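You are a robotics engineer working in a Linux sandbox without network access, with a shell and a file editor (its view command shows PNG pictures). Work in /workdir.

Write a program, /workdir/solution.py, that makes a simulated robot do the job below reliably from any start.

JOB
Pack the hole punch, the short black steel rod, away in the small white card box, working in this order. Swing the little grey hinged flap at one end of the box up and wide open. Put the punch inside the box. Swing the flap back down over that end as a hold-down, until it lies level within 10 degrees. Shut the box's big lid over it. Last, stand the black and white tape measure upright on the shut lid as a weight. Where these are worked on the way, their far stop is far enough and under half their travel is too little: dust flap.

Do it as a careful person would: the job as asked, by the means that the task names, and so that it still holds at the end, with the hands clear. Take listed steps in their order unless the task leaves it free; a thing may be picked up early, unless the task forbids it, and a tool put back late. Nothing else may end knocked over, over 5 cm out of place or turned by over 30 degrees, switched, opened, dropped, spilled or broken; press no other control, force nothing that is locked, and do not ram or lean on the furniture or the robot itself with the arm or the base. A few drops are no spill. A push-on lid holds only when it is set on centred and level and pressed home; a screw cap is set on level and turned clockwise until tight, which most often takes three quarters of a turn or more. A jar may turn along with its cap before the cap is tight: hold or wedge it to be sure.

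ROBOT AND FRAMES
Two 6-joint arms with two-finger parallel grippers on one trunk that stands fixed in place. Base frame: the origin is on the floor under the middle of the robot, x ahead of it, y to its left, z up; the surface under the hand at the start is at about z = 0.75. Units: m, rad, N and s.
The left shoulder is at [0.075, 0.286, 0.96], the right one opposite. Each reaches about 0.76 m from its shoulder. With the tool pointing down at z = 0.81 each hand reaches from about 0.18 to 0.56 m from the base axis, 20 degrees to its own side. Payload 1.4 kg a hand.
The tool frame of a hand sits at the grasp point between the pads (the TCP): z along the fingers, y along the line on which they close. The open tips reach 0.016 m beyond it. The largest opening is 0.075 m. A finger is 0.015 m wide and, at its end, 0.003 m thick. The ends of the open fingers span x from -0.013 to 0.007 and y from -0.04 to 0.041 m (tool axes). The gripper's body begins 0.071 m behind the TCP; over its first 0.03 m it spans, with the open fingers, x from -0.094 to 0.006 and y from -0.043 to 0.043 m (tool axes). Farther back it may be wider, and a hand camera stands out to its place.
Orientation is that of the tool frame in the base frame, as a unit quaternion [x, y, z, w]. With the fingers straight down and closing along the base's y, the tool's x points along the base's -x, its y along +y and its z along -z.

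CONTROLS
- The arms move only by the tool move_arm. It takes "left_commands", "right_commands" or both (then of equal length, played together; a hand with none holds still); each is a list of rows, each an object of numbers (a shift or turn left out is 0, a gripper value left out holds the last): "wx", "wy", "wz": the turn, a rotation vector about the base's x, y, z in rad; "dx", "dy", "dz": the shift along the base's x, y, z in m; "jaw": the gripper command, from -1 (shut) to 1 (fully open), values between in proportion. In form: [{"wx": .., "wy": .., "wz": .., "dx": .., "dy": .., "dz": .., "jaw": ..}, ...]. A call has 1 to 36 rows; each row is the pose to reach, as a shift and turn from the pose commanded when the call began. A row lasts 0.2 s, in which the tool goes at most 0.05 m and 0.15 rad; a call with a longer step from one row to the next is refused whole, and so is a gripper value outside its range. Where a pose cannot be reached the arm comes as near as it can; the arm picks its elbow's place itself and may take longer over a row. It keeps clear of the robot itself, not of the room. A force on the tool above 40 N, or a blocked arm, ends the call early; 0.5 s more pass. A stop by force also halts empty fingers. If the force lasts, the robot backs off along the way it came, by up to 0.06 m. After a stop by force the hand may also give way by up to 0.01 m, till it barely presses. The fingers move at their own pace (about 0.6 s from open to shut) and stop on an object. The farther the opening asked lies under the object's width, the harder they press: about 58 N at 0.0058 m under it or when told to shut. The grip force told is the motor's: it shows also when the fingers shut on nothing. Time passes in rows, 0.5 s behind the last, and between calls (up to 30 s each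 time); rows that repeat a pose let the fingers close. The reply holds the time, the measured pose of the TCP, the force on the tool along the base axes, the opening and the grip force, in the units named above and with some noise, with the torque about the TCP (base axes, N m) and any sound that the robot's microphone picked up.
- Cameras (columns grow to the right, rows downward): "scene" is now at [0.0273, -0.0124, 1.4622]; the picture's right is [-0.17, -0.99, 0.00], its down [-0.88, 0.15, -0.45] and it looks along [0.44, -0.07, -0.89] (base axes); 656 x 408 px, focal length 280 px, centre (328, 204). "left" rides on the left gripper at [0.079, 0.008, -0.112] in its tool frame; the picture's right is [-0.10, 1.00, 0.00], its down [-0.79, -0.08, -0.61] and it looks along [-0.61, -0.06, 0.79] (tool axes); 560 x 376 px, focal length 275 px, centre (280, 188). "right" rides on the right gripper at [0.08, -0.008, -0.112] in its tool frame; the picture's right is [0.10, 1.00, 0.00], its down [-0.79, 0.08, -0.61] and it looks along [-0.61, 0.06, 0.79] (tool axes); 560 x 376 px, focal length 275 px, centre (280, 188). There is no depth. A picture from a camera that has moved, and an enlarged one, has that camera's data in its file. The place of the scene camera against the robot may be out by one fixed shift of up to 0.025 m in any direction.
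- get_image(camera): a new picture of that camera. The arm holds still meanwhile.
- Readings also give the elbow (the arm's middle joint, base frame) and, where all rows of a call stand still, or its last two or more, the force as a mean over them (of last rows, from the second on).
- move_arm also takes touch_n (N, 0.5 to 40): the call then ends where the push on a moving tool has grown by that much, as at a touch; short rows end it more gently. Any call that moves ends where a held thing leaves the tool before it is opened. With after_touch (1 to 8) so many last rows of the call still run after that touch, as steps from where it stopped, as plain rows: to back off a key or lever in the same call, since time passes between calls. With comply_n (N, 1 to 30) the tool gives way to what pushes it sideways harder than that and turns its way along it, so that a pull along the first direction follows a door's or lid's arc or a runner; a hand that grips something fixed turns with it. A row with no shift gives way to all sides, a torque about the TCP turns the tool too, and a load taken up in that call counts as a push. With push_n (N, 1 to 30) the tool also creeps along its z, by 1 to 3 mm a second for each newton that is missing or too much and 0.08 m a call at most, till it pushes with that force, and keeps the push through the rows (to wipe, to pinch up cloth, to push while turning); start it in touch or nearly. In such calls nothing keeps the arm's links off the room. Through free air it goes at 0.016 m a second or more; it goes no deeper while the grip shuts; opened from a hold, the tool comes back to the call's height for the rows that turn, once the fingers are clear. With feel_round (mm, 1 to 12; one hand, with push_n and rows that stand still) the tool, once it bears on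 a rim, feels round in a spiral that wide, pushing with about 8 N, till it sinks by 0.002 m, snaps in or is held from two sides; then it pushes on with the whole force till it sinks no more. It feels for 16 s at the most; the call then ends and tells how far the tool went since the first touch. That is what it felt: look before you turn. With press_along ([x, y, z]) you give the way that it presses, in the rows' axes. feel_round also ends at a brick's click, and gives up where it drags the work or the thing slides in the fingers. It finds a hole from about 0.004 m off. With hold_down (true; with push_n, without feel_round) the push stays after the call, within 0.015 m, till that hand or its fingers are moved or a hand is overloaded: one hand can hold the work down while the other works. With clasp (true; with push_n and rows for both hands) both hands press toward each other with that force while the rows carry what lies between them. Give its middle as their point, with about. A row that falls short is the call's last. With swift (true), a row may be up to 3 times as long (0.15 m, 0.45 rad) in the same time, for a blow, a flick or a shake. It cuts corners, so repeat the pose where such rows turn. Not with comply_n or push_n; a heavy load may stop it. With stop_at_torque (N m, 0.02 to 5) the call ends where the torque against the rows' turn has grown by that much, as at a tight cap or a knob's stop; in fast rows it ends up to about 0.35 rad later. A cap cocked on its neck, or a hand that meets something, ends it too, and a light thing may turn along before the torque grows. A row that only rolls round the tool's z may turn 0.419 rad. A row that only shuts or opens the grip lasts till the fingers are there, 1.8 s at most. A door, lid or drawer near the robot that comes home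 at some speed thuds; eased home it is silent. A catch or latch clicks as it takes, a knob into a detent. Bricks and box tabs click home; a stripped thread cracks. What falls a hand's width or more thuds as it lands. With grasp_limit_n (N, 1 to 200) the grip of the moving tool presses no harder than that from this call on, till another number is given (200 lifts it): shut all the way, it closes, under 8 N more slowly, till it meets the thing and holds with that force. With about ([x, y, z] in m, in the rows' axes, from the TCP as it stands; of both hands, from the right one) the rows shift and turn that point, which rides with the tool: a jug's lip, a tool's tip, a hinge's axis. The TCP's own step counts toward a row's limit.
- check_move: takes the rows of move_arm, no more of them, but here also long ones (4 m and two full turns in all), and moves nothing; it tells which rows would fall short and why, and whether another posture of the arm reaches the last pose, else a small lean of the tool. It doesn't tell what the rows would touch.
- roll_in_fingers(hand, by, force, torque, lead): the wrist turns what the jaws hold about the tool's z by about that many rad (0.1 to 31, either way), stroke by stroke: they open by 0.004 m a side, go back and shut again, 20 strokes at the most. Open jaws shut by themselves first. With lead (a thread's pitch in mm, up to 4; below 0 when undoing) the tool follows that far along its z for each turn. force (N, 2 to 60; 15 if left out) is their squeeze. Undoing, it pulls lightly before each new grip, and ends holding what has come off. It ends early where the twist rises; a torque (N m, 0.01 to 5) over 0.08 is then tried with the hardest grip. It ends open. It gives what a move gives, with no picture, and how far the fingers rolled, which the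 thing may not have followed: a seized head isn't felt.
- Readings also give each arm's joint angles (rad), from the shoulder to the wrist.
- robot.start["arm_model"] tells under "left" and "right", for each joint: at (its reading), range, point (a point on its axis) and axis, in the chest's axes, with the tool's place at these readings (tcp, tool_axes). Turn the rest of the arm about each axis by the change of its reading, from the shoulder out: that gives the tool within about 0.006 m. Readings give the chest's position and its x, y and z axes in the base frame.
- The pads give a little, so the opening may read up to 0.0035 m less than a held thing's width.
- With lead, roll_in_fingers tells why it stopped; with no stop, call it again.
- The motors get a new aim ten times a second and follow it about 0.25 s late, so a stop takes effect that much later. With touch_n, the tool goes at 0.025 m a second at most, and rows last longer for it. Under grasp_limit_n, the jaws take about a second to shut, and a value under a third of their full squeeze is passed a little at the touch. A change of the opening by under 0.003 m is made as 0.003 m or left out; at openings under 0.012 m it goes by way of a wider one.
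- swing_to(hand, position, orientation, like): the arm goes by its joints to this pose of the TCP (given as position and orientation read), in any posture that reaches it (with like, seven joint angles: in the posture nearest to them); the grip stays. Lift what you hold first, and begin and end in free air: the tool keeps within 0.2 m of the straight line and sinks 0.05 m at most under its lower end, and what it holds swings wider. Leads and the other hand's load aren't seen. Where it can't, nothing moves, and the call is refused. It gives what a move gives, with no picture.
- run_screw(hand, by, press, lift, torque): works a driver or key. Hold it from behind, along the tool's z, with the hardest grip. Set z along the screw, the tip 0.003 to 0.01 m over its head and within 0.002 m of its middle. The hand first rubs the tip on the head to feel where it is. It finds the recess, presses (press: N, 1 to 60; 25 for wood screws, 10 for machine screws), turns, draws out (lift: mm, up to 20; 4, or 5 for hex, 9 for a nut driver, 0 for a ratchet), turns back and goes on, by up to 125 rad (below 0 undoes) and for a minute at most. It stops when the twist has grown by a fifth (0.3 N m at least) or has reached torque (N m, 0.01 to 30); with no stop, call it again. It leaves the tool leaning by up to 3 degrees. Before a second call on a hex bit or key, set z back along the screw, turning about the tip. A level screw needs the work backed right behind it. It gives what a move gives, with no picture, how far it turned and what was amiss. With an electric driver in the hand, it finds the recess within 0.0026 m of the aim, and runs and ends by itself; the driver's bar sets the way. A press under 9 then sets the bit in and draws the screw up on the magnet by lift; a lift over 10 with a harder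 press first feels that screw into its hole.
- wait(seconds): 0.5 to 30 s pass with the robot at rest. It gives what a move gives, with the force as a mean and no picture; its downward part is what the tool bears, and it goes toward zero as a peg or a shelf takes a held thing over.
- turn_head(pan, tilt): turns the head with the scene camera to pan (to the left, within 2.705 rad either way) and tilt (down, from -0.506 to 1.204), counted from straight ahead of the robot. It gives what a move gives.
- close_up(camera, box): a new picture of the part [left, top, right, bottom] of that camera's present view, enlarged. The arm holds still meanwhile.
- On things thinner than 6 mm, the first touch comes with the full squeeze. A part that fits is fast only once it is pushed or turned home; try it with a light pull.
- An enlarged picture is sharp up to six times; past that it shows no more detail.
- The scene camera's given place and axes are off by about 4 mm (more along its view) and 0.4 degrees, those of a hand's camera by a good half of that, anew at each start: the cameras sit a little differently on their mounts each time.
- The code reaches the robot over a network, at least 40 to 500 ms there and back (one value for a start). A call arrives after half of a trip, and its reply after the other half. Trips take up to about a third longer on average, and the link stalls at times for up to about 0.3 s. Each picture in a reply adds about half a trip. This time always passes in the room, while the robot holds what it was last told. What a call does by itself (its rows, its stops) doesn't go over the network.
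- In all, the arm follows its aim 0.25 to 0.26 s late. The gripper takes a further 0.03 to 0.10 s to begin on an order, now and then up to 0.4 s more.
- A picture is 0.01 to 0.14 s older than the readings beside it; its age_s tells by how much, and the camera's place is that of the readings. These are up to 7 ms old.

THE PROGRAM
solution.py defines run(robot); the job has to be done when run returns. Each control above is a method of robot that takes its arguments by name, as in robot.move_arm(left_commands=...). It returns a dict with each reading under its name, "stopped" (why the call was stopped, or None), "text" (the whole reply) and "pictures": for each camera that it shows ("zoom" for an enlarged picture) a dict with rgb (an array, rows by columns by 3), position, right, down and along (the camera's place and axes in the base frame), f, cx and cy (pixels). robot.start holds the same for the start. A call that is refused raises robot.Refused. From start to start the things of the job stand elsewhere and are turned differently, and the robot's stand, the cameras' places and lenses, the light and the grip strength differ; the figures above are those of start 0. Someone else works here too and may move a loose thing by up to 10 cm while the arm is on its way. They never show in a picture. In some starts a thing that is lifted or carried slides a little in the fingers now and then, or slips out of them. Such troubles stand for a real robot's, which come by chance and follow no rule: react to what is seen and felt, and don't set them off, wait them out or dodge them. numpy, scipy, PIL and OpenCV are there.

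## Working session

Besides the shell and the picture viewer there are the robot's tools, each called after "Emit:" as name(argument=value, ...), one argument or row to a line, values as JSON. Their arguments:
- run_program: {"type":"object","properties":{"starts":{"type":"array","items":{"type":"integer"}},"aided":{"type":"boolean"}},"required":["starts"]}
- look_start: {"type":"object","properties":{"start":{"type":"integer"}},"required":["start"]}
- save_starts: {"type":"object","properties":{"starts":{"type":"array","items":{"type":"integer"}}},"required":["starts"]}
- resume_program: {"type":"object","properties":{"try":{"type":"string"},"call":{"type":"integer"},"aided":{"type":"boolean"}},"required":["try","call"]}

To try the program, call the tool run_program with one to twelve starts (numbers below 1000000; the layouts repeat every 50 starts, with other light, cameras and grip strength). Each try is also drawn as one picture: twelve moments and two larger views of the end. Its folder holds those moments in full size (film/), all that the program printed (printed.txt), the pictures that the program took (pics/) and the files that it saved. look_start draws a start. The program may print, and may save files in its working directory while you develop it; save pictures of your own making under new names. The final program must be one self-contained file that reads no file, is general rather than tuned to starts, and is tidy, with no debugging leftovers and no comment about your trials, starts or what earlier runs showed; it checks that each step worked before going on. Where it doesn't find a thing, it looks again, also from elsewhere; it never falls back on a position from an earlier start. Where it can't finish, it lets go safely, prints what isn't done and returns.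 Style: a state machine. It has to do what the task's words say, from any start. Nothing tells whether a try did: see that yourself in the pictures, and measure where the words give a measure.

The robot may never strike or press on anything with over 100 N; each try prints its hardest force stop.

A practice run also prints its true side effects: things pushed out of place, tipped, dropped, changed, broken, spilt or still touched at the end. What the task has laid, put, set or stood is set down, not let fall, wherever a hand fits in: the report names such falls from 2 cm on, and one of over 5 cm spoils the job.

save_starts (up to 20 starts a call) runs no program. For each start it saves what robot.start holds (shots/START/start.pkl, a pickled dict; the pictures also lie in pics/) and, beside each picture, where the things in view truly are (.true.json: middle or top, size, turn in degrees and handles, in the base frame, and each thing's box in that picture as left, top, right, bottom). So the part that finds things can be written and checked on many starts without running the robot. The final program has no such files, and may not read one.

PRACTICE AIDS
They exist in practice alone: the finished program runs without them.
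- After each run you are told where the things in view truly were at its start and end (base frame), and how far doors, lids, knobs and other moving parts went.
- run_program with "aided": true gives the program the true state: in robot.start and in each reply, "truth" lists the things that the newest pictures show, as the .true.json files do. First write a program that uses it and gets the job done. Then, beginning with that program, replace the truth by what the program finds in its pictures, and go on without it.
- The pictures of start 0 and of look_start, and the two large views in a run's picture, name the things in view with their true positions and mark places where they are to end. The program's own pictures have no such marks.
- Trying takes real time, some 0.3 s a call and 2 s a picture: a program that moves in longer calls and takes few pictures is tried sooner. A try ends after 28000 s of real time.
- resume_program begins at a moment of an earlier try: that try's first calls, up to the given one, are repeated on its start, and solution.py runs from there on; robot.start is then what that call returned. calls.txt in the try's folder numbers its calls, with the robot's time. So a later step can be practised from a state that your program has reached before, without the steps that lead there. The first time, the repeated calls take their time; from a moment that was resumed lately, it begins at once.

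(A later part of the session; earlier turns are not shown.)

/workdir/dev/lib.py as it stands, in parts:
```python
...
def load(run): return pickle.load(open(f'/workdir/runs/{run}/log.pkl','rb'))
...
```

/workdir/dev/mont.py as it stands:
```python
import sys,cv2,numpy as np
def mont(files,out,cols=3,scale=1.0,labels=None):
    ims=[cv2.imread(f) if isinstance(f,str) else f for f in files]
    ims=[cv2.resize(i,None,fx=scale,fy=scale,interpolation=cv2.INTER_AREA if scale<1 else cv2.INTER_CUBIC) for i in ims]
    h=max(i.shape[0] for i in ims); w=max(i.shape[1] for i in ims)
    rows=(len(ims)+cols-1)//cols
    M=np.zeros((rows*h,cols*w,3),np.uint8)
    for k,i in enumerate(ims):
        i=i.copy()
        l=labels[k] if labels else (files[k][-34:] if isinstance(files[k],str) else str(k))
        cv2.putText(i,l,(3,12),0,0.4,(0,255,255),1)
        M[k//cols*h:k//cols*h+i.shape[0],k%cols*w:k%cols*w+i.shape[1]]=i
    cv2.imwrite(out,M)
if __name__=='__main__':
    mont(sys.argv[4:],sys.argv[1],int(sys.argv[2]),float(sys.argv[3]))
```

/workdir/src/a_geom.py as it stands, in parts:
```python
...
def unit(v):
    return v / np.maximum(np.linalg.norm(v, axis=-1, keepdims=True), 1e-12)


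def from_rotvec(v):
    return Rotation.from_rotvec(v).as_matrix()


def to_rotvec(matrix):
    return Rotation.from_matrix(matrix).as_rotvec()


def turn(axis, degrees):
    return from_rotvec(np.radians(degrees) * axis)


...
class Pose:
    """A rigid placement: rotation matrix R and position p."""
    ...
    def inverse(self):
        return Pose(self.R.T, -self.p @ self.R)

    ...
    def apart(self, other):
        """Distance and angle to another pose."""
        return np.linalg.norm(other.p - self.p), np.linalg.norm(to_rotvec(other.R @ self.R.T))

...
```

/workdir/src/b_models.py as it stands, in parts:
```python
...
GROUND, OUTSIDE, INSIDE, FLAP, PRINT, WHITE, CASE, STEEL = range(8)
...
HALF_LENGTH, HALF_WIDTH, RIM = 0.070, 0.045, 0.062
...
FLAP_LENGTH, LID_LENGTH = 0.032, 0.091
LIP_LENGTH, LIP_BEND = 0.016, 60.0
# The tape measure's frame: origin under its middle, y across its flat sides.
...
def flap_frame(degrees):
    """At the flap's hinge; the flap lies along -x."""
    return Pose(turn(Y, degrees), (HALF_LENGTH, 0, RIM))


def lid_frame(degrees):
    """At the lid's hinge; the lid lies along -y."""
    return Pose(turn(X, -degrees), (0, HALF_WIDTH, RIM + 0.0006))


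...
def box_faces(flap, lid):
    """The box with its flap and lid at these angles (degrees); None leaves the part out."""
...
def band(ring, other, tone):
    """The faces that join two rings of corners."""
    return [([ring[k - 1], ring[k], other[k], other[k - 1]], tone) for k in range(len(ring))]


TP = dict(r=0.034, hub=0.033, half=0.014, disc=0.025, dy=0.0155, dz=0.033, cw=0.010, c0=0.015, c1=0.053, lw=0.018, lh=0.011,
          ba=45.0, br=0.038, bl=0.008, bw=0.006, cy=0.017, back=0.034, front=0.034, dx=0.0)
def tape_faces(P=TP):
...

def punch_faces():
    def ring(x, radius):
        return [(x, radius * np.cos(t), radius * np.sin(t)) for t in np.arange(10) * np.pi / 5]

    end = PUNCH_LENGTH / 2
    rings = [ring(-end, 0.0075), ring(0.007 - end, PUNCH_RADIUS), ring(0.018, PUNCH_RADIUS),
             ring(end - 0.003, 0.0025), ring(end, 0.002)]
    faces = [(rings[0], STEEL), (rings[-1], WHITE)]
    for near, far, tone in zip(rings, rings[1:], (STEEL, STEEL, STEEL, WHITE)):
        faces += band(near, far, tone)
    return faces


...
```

View /workdir/dev/m1.png

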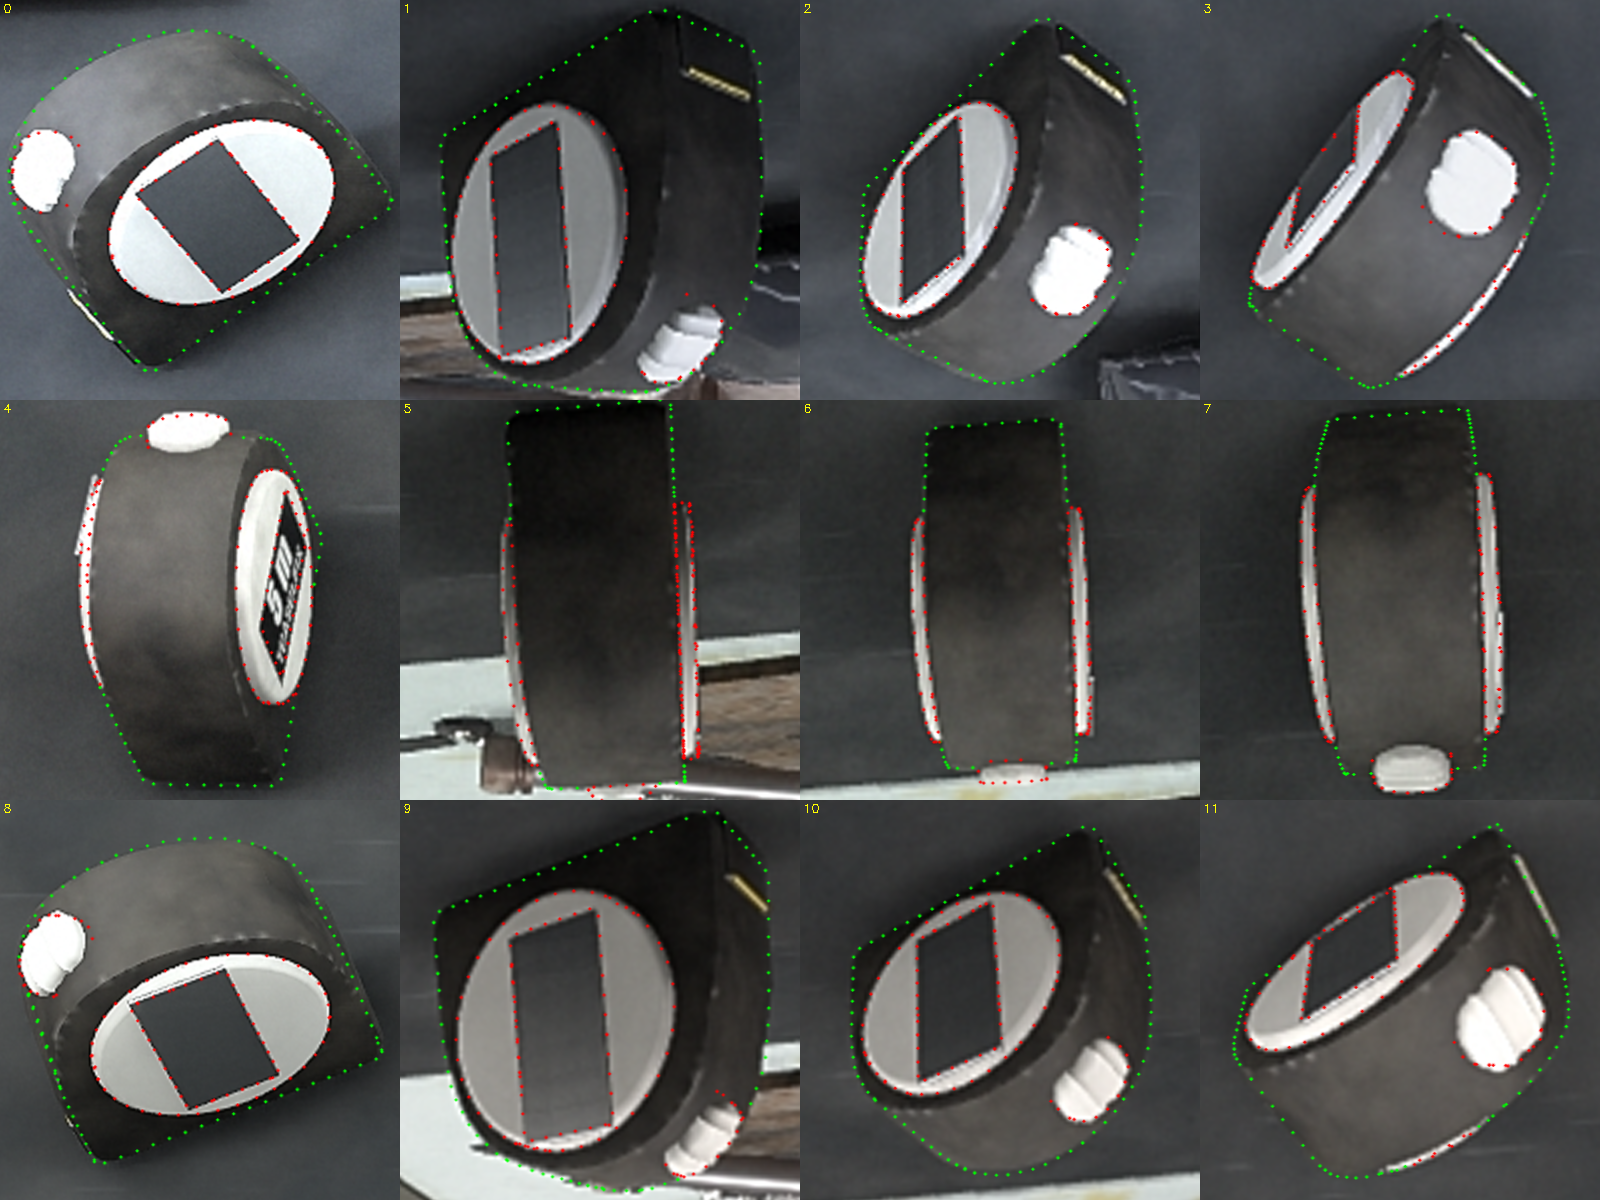

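View /workdir/dev/m2.png

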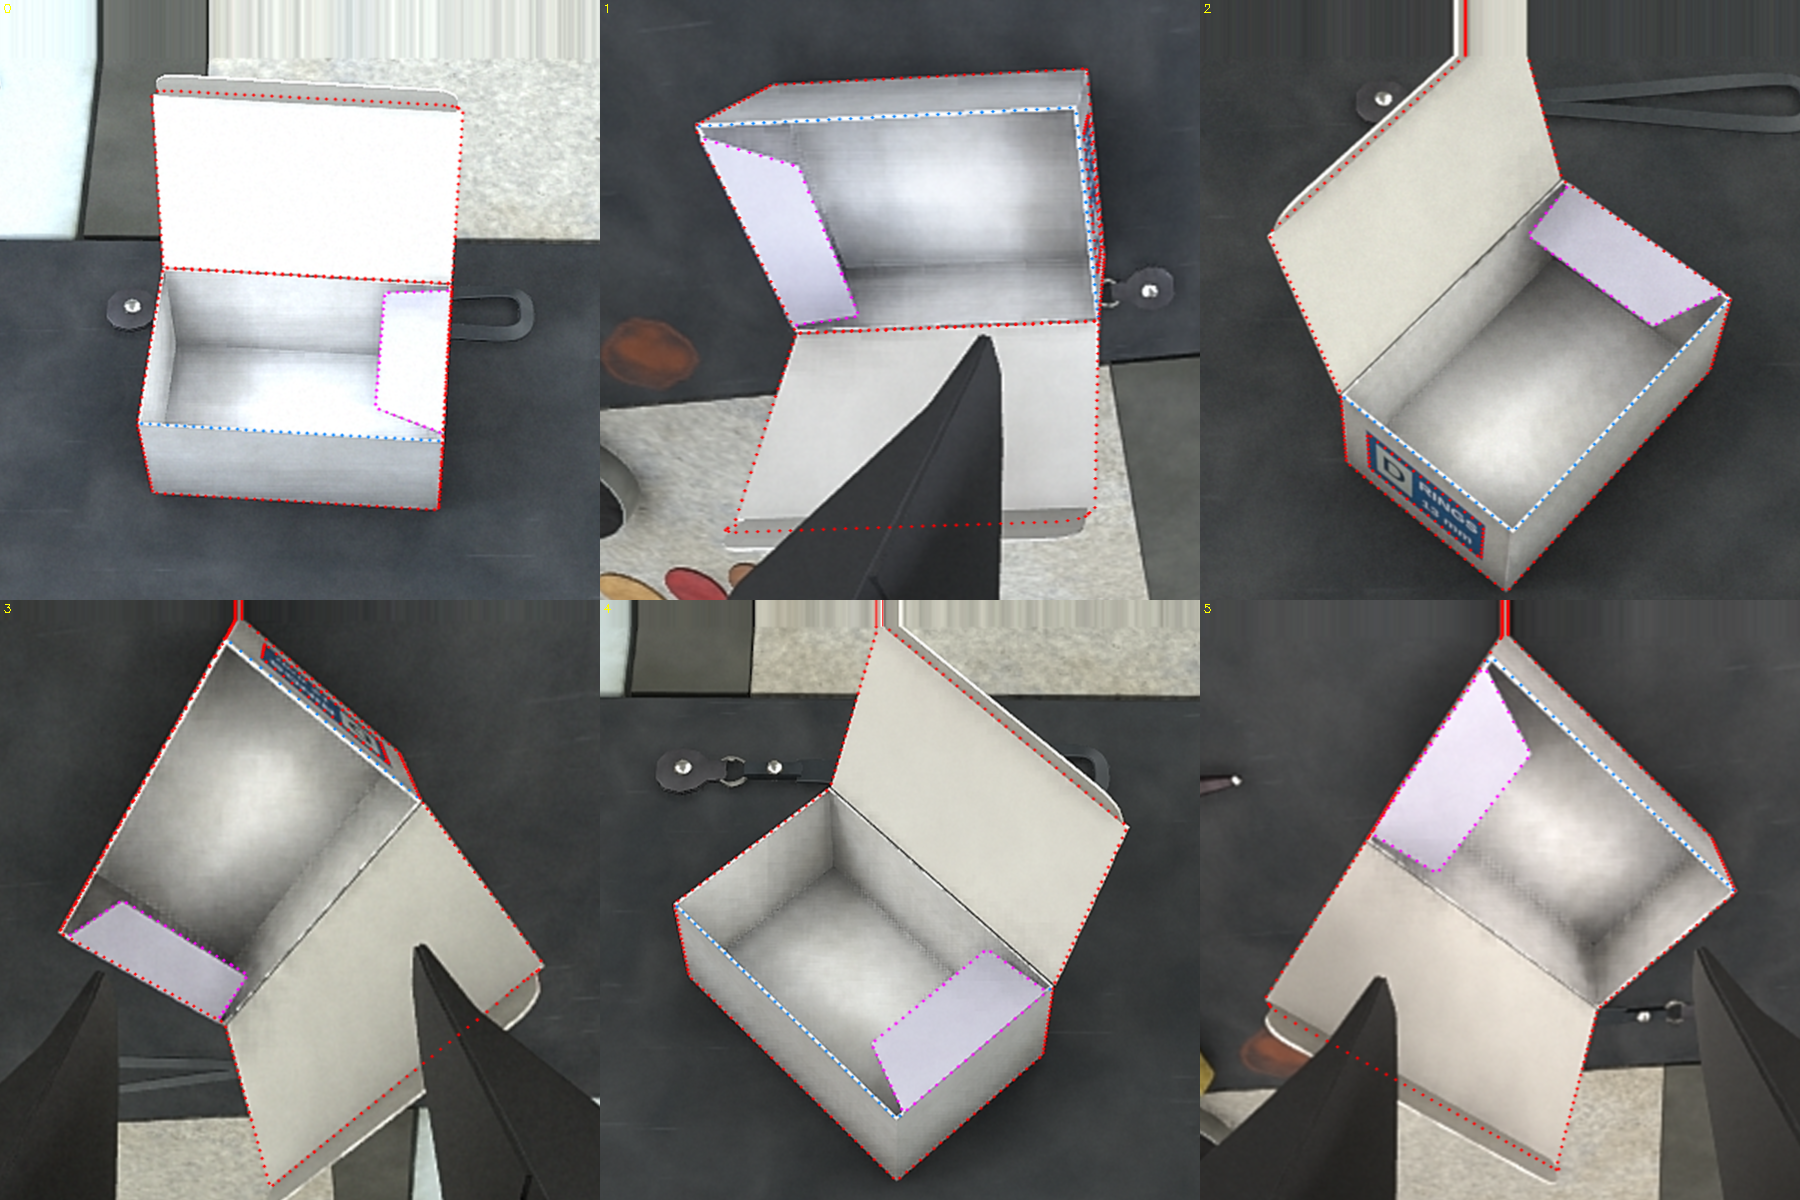

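```bash
cd /workdir; python3 - <<'E'
import re
s=open('src/b_models.py').read()
a=s.index('TP = dict'); b=s.index('def punch_faces')
s=s[:a]+'''def tape_faces():
    def at(shape, y):
        return [(x, y, z) for x, z in shape]

    def oblong(half_width, low, high):
        return [(-half_width, low), (half_width, low), (half_width, high), (-half_width, high)]

    radius, hub, half, proud = 0.034, 0.0318, 0.0156, 0.0188
    outline = [(radius * np.cos(t), hub + radius * np.sin(t)) for t in np.linspace(0, np.pi, 11)]
    outline += [(-0.034, 0), (0.036, 0)]
    disc = [(0.0268 * np.cos(t) - 0.0014, 0.0336 + 0.0268 * np.sin(t)) for t in np.arange(18) * np.pi / 9]
    faces = band(at(outline, half), at(outline, -half), CASE)
    for side in (1, -1):
        faces += [(at(outline, side * half), CASE), (at(disc, side * proud), WHITE)]
        faces += band(at(disc, side * half), at(disc, side * proud), WHITE)
    clip, label = at(oblong(0.011, 0.013, 0.057), proud + 0.0005), at(oblong(0.019, 0.023, 0.044), -proud - 0.0002)
    seat = Pose(turn(Y, 39), hub * Z)
    button = np.array([(0.010 * np.cos(t), 0.009 * np.sin(t), 0) for t in (np.arange(8) + 0.5) * np.pi / 4])
    top = seat(button + 0.0375 * Z)
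    return faces + [(clip, PRINT), (label, PRINT), (top, WHITE)] + band(top, seat(button + 0.032 * Z), WHITE)


'''+s[b:]
s=s.replace('0.016, 60.0','0.015, 35.0').replace('RIM + 0.0006','RIM')
open('src/b_models.py','w').write(s)
E
cat > src/d_arm.py <<'E'
# ------------------------------------------------------------------ the arm and its gripper

WIDEST = 0.075
TIP = 0.016
DOWN = np.diag([-1.0, 1.0, -1.0])


class Linkage:
    """Closed-form kinematics of one arm, in the angles heading, shoulder, elbow, pitch, sway and roll."""

    def __init__(self, model, chest):
        used = [0, 1, 3, 4, 5, 6]
        points, axes = np.array(model["point"])[used] + chest, np.array(model["axis"])[used]
        tool = Pose(from_rotvec(to_rotvec(np.transpose(model["tool_axes"]))), np.add(model["tcp"], chest))
        wrist = points[5] + axes[5] * ((points[4] - points[5]) @ axes[5])
        self.wrist_in_tool = tool.inverse()(wrist)
        self.base = np.r_[points[0, :2], points[1, 2]]
        self.offset = np.linalg.norm(points[1] - self.base)
        self.lengths = np.linalg.norm(np.diff([*points[1:4], wrist], axis=0), axis=1)
        angles = self.angles(tool)
        across = turn(Z, np.degrees(angles[0])) @ Y
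        senses = np.sign(np.sum(axes * [Z, across, across, across, np.cross(across, tool.R[:, 2]), tool.R[:, 2]], 1))
        ends = np.array(model["range"])[used] - np.array(model["at"])[used, None]
        self.low, self.high = np.sort(angles[:, None] + senses[:, None] * ends, axis=1).T
        self.low[2] = max(self.low[2], 0.25)

    def angles(self, pose):
        """The posture for a tool pose; beyond reach, the elbow comes out straight."""
        upper, fore, hand = self.lengths
        wrist = pose(self.wrist_in_tool) - self.base
        heading = np.arctan2(wrist[1], wrist[0])
        cos, sin = np.cos(heading), np.sin(heading)
        axes = np.array([[cos, sin, 0], [-sin, cos, 0], [0, 0, 1]]) @ pose.R
        dip = np.arctan2(axes[0, 2], axes[2, 2]) % (2 * np.pi)
        out = np.hypot(wrist[0], wrist[1]) - self.offset - hand * np.sin(dip)
        up = wrist[2] - hand * np.cos(dip)
        elbow = np.arccos(np.clip((out ** 2 + up ** 2 - upper ** 2 - fore ** 2) / (2 * upper * fore), -1, 1))
        shoulder = np.arctan2(out, up) - np.arctan2(fore * np.sin(elbow), upper + fore * np.cos(elbow))
        return np.array([heading, shoulder, elbow, dip - shoulder - elbow,
                         -np.arcsin(np.clip(axes[1, 2], -1, 1)), np.arctan2(axes[1, 0], axes[1, 1])])

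    def pose(self, angles):
        heading, *bends, sway, roll = angles
        dips = np.cumsum(bends)
        plane = from_rotvec(heading * Z)
        wrist = self.base + plane @ (self.offset + self.lengths @ np.sin(dips), 0, self.lengths @ np.cos(dips))
        R = plane @ Rotation.from_euler("YXZ", (dips[-1], sway, roll)).as_matrix()
        return Pose(R, wrist - R @ self.wrist_in_tool)

    def leeway(self, pose):
        """How far the nearest joint is from its end at this pose; negative when out of reach."""
        angles = self.angles(pose)
        room = np.minimum(angles - self.low, self.high - angles)
        return (room * (1, 1, 0.5, 1, 1, 1) - (0, 0, 0, 0, 0.3, 0)).min()


def pointing(heading, lean=0.0, sway=0.0):
    """Tool orientation: fingers down, camera behind, tipped ahead by lean and to the left by sway (degrees)."""
    return turn(Z, heading) @ turn(X, sway) @ turn(Y, -lean) @ DOWN


def block(xs, ys, zs):
    return np.array(list(product(xs, ys, zs)), float)


@lru_cache(maxsize=None)
def gripper_parts(gap):
    """Corners of convex pieces that enclose the gripper, in the tool frame."""
    parts = []
    sections = [(TIP, -0.008, 0.003), (-0.014, -0.036, 0.010), (-0.040, -0.064, 0.021),
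                (-0.054, -0.094, 0.028), (-0.078, -0.094, 0.029)]
    for side in (1, -1):
        slices = [block((0.007, back), (side * gap / 2, side * (gap / 2 + thick)), (z,)) for z, back, thick in sections]
        parts += [np.vstack(slices[:2]), np.vstack(slices[1:3]), np.vstack(slices[2:])]
    return parts + [block((-0.094, 0.006), (-0.047, 0.047), (-0.068, -0.101)),
                    block((-0.080, -0.008), (-0.036, 0.036), (-0.101, -0.200)),
                    block((-0.020, 0.080), (-0.014, 0.014), (-0.115, -0.130)),
                    block((0.068, 0.104), (-0.022, 0.022), (-0.104, -0.140))]


@lru_cache(maxsize=None)
def gripper_planes(gap):
    """Directions, and how far each piece of the gripper extends along each."""
    ways = np.unique(np.round(unit(np.array([w for w in product(range(-2, 3), repeat=3) if any(w)], float)), 6), axis=0)
    ways = np.vstack([ways, unit(block((0,), (1, -1), (0.23, 0.42)))]).astype(np.float32)
    return ways, np.array([(part @ ways.T).max(axis=0) for part in gripper_parts(gap)], np.float32)


def clearance(tool, gap, points, enough=0.03):
    """Distance from the gripper to the nearest of some points, up to enough."""
    local = ((points - tool.p) @ tool.R).astype(np.float32)
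    local = local[(np.abs(local - (0.005, 0, -0.092)) < np.add((0.1, gap / 2 + 0.047, 0.108), enough)).all(axis=1)]
    if not len(local):
        return enough
    ways, extents = gripper_planes(round(gap, 3))
    along = ways @ local.T
    return min(enough, *(float((along - extent[:, None]).max(axis=0).min()) for extent in extents))


def surface_points(faces, spacing=0.006):
    """Points along the edges of faces, and sparser ones across them."""
    points = []
    for corners, *_ in faces:
        corners = np.array(corners, float)
        middle = corners.mean(axis=0)
        for scale, step in ((1, spacing), (0.7, 3 * spacing), (0.35, 3 * spacing)):
            ring = middle + scale * (corners - middle)
            for a, b in zip(ring, np.roll(ring, -1, axis=0)):
                points.append(np.linspace(a, b, int(np.linalg.norm(b - a) / step) + 1, endpoint=False))
    return np.vstack(points)


@lru_cache(maxsize=None)
def box_points(flap, lid):
    return surface_points([face for face in box_faces(flap, lid) if face[1] != PRINT])


E
cat > dev/t3.py <<'E'
from lib import *
L=load('006_start9'); s=L[0][2]
K={h:Linkage(s['arm_model'][h],s['chest position']) for h in('left','right')}
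for h,k in K.items():
    print(k.lengths,k.offset,k.wrist_in_tool,k.low,k.high)
    for i in (1,10,22):
        r=L[i][2]; P=Pose(Rotation.from_quat(r[h+'_orientation']).as_matrix(),r[h+'_position'])
        print(k.angles(P),r[h+'_joint angles'],np.array(k.pose(k.angles(P)).apart(P)))
pts=box_points(0,110); pts=pts[pts[:,2]>0.02]; print(len(pts))
t=time.time()
for gap,side in ((0,0),(0.075,1),(0.075,-1)):
  print('gap',gap,side)
  for head in range(-180,180,20):
    best=(-1,)
    for lean,sway in product(range(-40,81,10),range(-70,71,10)):
        R=pointing(head,lean,sway)
        m=R@unit(np.array([0.4,0,1]))
        if m[0]<0.35 or m[2]>-0.3: continue
        for y0,dep in product((-0.01,0.005,0.02),(0.012,0.018,0.025)):
            P=Pose(R,np.array([0.048,y0,RIM-dep])-R@[0,side*(gap/2+0.0015),TIP])
            c=clearance(P,gap,pts)
            if c>best[0]: best=(round(c,4),lean,sway,y0,dep,R[:,2].round(2))
    print(head,best)
print(time.time()-t)
E
python3 dev/t3.py
```

```text
[0.264  0.2523 0.074 ] 0.020021238722916217 [-0.044  -0.     -0.1663] [-3.0196 -1.5361  0.25   -1.2956 -1.5359 -2.0597] [2.5829 2.0593 2.8144 1.7761 1.5359 2.0592]
[ 0.977   0.1082  1.392   1.6427 -0.0055  0.106 ] [-0.977, 0.108, 0.0, 1.63, 1.403, 1.576, -0.106] [0. 0.]
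[-0.2476 -0.1843  2.0618  0.4031 -0.1846 -0.1692] [0.248, -0.185, 0.0, 2.304, 0.161, 1.756, 0.169] [0. 0.]
[-0.602   0.3758  1.662   0.8115  0.2043  0.5862] [0.602, 0.377, 0.0, 1.899, 0.574, 1.367, -0.586] [0. 0.]
[0.264  0.2523 0.074 ] 0.0200359676581891 [-0.044   0.0001 -0.1663] [-2.5829 -1.5364  0.25   -1.2957 -1.5359 -2.0594] [3.0196 2.059  2.8144 1.7761 1.5359 2.0596]
[ 0.4548  0.1231  1.3451  1.6698 -0.0072  0.4529] [0.454, 0.124, 0.0, 1.585, 1.431, 1.562, 0.452] [0. 0.]
[-0.614  -0.1079  1.6075  1.6488  0.0046 -0.0857] [-0.614, -0.106, 0.0, 1.847, 1.41, 1.574, -0.087] [0. 0.]
[-0.6135 -0.1066  1.6037  1.6495  0.0039 -0.0871] [-0.614, -0.106, 0.0, 1.843, 1.41, 1.574, -0.087] [0. 0.]
458
gap 0 0
-180 (-0.0004, 0, 70, 0.02, 0.018, array([ 0.  , -0.94, -0.34]))
-160 (-0.0015, 0, 10, 0.005, 0.012, array([ 0.06, -0.16, -0.98]))
-140 (-0.002, -20, -10, 0.02, 0.025, array([ 0.16,  0.34, -0.93]))
-120 (-0.0022, -10, 10, 0.02, 0.012, array([ 0.23,  0.06, -0.97]))
-100 (-0.0015, 10, 50, -0.01, 0.025, array([ 0.71, -0.3 , -0.63]))
-80 (-0.0004, 30, 40, -0.01, 0.025, array([ 0.64, -0.4 , -0.66]))
-60 (-0.0024, 40, 40, 0.005, 0.025, array([ 0.75, -0.31, -0.59]))
-40 (-0.0019, 80, -50, 0.02, 0.025, array([ 0.67, -0.73, -0.11]))
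-20 (-0.0015, 60, 20, 0.005, 0.012, array([ 0.87, -0.14, -0.47]))
0 (-0.0009, 70, 10, -0.01, 0.012, array([ 0.94,  0.06, -0.34]))
20 (-0.0015, 70, 10, 0.005, 0.012, array([ 0.86,  0.38, -0.34]))
40 (-0.0019, 60, -30, -0.01, 0.018, array([ 0.82,  0.37, -0.43]))
60 (0.0011, 60, -40, 0.02, 0.025, array([ 0.71,  0.59, -0.38]))
80 (0.0001, 40, -40, 0.02, 0.025, array([ 0.6 ,  0.55, -0.59]))
100 (-0.0013, 10, -50, -0.01, 0.018, array([ 0.71,  0.3 , -0.63]))
120 (-0.0019, 20, -40, 0.005, 0.025, array([ 0.35,  0.6 , -0.72]))
140 (-0.0017, 0, -40, 0.02, 0.025, array([ 0.41,  0.49, -0.77]))
160 (-0.0019, -10, -40, 0.02, 0.025, array([ 0.38,  0.54, -0.75]))
gap 0.075 1
-180 (-0.0011, 0, 60, 0.02, 0.025, array([ 0.  , -0.87, -0.5 ]))
-160 (-0.0018, 20, 70, 0.02, 0.018, array([-0.02, -0.95, -0.32]))
-140 (-0.0022, -10, 0, -0.01, 0.012, array([ 0.13,  0.11, -0.98]))
-120 (-0.002, 50, 70, 0.02, 0.025, array([ 0.14, -0.97, -0.22]))
-100 (-0.0026, 70, 60, 0.02, 0.025, array([ 0.13, -0.98, -0.17]))
-80 (-0.0028, -20, 60, -0.01, 0.012, array([ 0.74,  0.48, -0.47]))
-60 (-0.0021, 10, 40, -0.01, 0.012, array([ 0.64,  0.17, -0.75]))
-40 (-0.0017, 20, 50, -0.01, 0.025, array([ 0.72,  0.33, -0.6 ]))
-20 (-0.0011, 70, 0, -0.01, 0.018, array([ 0.88, -0.32, -0.34]))
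0 (0.0015, 80, -20, 0.005, 0.025, array([ 0.98, -0.06, -0.16]))
20 (0.001, 70, -30, -0.01, 0.025, array([ 0.94,  0.16, -0.3 ]))
40 (0.0039, 60, -40, -0.01, 0.025, array([ 0.87,  0.31, -0.38]))
60 (0.0055, 60, -40, 0.02, 0.025, array([ 0.71,  0.59, -0.38]))
80 (0.005, 40, -40, 0.02, 0.025, array([ 0.6 ,  0.55, -0.59]))
100 (0.0046, 20, -40, 0.005, 0.025, array([ 0.54,  0.44, -0.72]))
120 (0.0011, 10, -50, 0.005, 0.018, array([ 0.57,  0.53, -0.63]))
140 (-0.0004, 0, -50, 0.005, 0.018, array([ 0.49,  0.59, -0.64]))
160 (-0.0008, -20, 60, 0.02, 0.025, array([ 0.04, -0.88, -0.47]))
gap 0.075 -1
-180 (-0.0003, 0, 10, 0.02, 0.012, array([ 0.  , -0.17, -0.98]))
-160 (-0.0005, -10, 0, 0.02, 0.012, array([ 0.16,  0.06, -0.98]))
-140 (0.0007, -20, 30, 0.02, 0.025, array([ 0.56, -0.14, -0.81]))
-120 (0.001, -10, 40, 0.02, 0.018, array([ 0.64, -0.17, -0.75]))
-100 (0.002, -10, 40, 0.02, 0.018, array([ 0.65,  0.06, -0.75]))
-80 (-0.0011, 0, 30, 0.02, 0.025, array([ 0.49,  0.09, -0.87]))
-60 (0.0001, 40, 60, 0.005, 0.018, array([ 0.9 , -0.22, -0.38]))
-40 (-0.001, 40, 60, 0.005, 0.012, array([ 0.92,  0.1 , -0.38]))
-20 (-0.0003, 60, 40, -0.01, 0.025, array([ 0.92,  0.01, -0.38]))
0 (-0.0024, 60, 30, -0.01, 0.012, array([ 0.87,  0.25, -0.43]))
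20 (-0.002, 60, 20, -0.01, 0.012, array([ 0.76,  0.46, -0.47]))
40 (-0.0025, 60, 0, -0.01, 0.012, array([ 0.66,  0.56, -0.5 ]))
60 (-0.0027, 50, -10, -0.01, 0.018, array([ 0.48,  0.61, -0.63]))
80 (-0.0022, 40, -20, 0.02, 0.012, array([ 0.37,  0.59, -0.72]))
100 (-0.0017, 10, -20, -0.01, 0.012, array([ 0.3 ,  0.23, -0.93]))
120 (-0.0022, 40, -40, -0.01, 0.012, array([ 0.11,  0.8 , -0.59]))
140 (-0.0014, 10, -30, -0.01, 0.012, array([ 0.18,  0.49, -0.85]))
160 (-0.0005, 0, -20, -0.01, 0.012, array([ 0.12,  0.32, -0.94]))
5.269391775131226
```

```bash
cd /workdir; cat > dev/t4.py <<'E'
from lib import *
walls=box_points(None,110); walls=walls[walls[:,2]>0.02]
flap=flap_frame(0)(np.linspace((-0.032,-0.029,0),(-0.032,0.0375,0),30))
for gap,side in ((0.075,1),(0.05,1)):
  print('gap',gap,side)
  for head in range(20,141,15):
    res=[]
    for lean,sway in product(range(-10,81,10),range(-65,-19,5)):
        R=pointing(head,lean,sway)
        for y0,dep in product((-0.01,0.0,0.01,0.02),(0.014,0.018,0.022,0.026)):
            P=lambda x,d=dep:Pose(R,np.array([x,y0,RIM-d])-R@[0,side*(gap/2+0.0015),TIP])
            if clearance(P(0.045),gap,walls)<0.006: continue
            def xc(d):
                x=0.02
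                for i in range(12): x+=clearance(P(x,d),gap,flap)
                return min(x,0.07)
            x=xc(dep); sl=(x-xc(dep-0.005))/0.005
            c=min(clearance(P(min(x,0.055)),gap,walls),clearance(P(x-0.01),gap,walls))
            low=min(P(x)(p)[:,2].min() for p in gripper_parts(gap)[6:])
            res.append((round(min(c,x-0.038-0.004),4),round(c,4),round(x-0.038,4),round(sl,2),lean,sway,y0,dep,round(float(low),3),R[:,2].round(2).tolist()))
    for r in sorted(res)[::-1][:2]: print(head,r)
E
python3 dev/t4.py
```

```text
gap 0.075 1
20 (0.0038, 0.0038, 0.008, 0.64, 70, -25, -0.01, 0.022, -0.004, [0.93, 0.19, -0.31])
20 (0.0034, 0.0034, 0.0082, 0.76, 70, -25, 0.0, 0.022, -0.004, [0.93, 0.19, -0.31])
35 (0.0082, 0.0082, 0.0123, 0.74, 60, -35, -0.01, 0.026, 0.021, [0.87, 0.26, -0.41])
35 (0.0062, 0.0074, 0.0102, 0.73, 60, -30, -0.01, 0.026, 0.018, [0.85, 0.29, -0.43])
50 (0.0087, 0.0087, 0.0148, 0.75, 60, -35, 0.01, 0.026, 0.021, [0.78, 0.48, -0.41])
50 (0.008, 0.0098, 0.012, 0.91, 60, -35, 0.01, 0.022, 0.025, [0.78, 0.48, -0.41])
65 (0.0089, 0.0089, 0.0138, 0.56, 50, -35, 0.01, 0.026, 0.044, [0.66, 0.54, -0.53])
65 (0.0087, 0.0087, 0.0139, 0.71, 50, -40, 0.01, 0.022, 0.049, [0.7, 0.52, -0.49])
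80 (0.0094, 0.0094, 0.015, 0.71, 40, -35, 0.01, 0.026, 0.066, [0.54, 0.56, -0.63])
80 (0.0093, 0.0093, 0.0151, 0.85, 40, -40, 0.01, 0.022, 0.07, [0.6, 0.55, -0.59])
95 (0.0102, 0.0104, 0.0142, 0.66, 30, -35, 0.01, 0.026, 0.088, [0.45, 0.54, -0.71])
95 (0.0096, 0.0096, 0.0144, 0.76, 30, -40, 0.01, 0.022, 0.088, [0.51, 0.55, -0.66])
110 (0.0054, 0.0088, 0.0094, 0.74, 20, -45, 0.01, 0.018, 0.093, [0.51, 0.55, -0.66])
110 (0.0054, 0.0065, 0.0094, 0.57, 20, -35, 0.0, 0.026, 0.094, [0.39, 0.51, -0.77])
125 (0.0003, 0.0027, 0.0043, 0.58, 20, -45, 0.02, 0.018, 0.093, [0.35, 0.66, -0.66])
125 (0.0001, 0.0068, 0.0041, 0.8, 20, -50, 0.02, 0.014, 0.091, [0.39, 0.69, -0.6])
140 (-0.0026, 0.0063, 0.0014, 0.45, 10, -50, 0.01, 0.014, 0.094, [0.35, 0.69, -0.63])
140 (-0.0037, 0.0065, 0.0003, 0.46, 10, -45, 0.0, 0.014, 0.1, [0.31, 0.65, -0.7])
gap 0.05 1
20 (0.0008, 0.0077, 0.0048, 0.5, 60, -30, -0.01, 0.022, 0.016, [0.9, 0.06, -0.43])
20 (0.0008, 0.0064, 0.0048, 0.49, 60, -20, -0.01, 0.026, 0.009, [0.87, 0.14, -0.47])
35 (0.0037, 0.0059, 0.0077, 0.74, 60, -40, -0.01, 0.018, 0.024, [0.89, 0.23, -0.38])
35 (0.0029, 0.004, 0.0069, 0.74, 60, -35, 0.0, 0.018, 0.022, [0.87, 0.26, -0.41])
50 (0.0071, 0.0071, 0.0114, 1.1, 60, -40, 0.01, 0.018, 0.024, [0.8, 0.46, -0.38])
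50 (0.0065, 0.0073, 0.0105, 0.71, 50, -40, -0.01, 0.022, 0.041, [0.81, 0.32, -0.49])
65 (0.0087, 0.0087, 0.0139, 0.71, 50, -40, 0.01, 0.022, 0.041, [0.7, 0.52, -0.49])
65 (0.0081, 0.0086, 0.0121, 0.71, 40, -40, -0.01, 0.022, 0.062, [0.72, 0.37, -0.59])
80 (0.0094, 0.0094, 0.015, 0.71, 40, -35, 0.01, 0.026, 0.059, [0.54, 0.56, -0.63])
80 (0.0093, 0.0093, 0.0151, 0.85, 40, -40, 0.01, 0.022, 0.062, [0.6, 0.55, -0.59])
95 (0.0102, 0.0104, 0.0142, 0.66, 30, -35, 0.01, 0.026, 0.081, [0.45, 0.54, -0.71])
95 (0.0096, 0.0096, 0.0144, 0.76, 30, -40, 0.01, 0.022, 0.08, [0.51, 0.55, -0.66])
110 (0.0054, 0.0083, 0.0094, 0.74, 20, -45, 0.01, 0.018, 0.084, [0.51, 0.55, -0.66])
110 (0.0054, 0.0065, 0.0094, 0.57, 20, -35, 0.0, 0.026, 0.087, [0.39, 0.51, -0.77])
125 (0.0001, 0.0068, 0.0041, 0.8, 20, -50, 0.02, 0.014, 0.082, [0.39, 0.69, -0.6])
125 (0.0001, 0.0065, 0.0041, 0.38, 20, -40, 0.01, 0.022, 0.086, [0.3, 0.63, -0.72])
140 (0.0016, 0.0064, 0.0056, 0.77, 0, -45, 0.0, 0.018, 0.089, [0.45, 0.54, -0.71])
140 (0.0003, 0.0064, 0.0043, 0.77, 0, -50, 0.01, 0.014, 0.086, [0.49, 0.59, -0.64])
```

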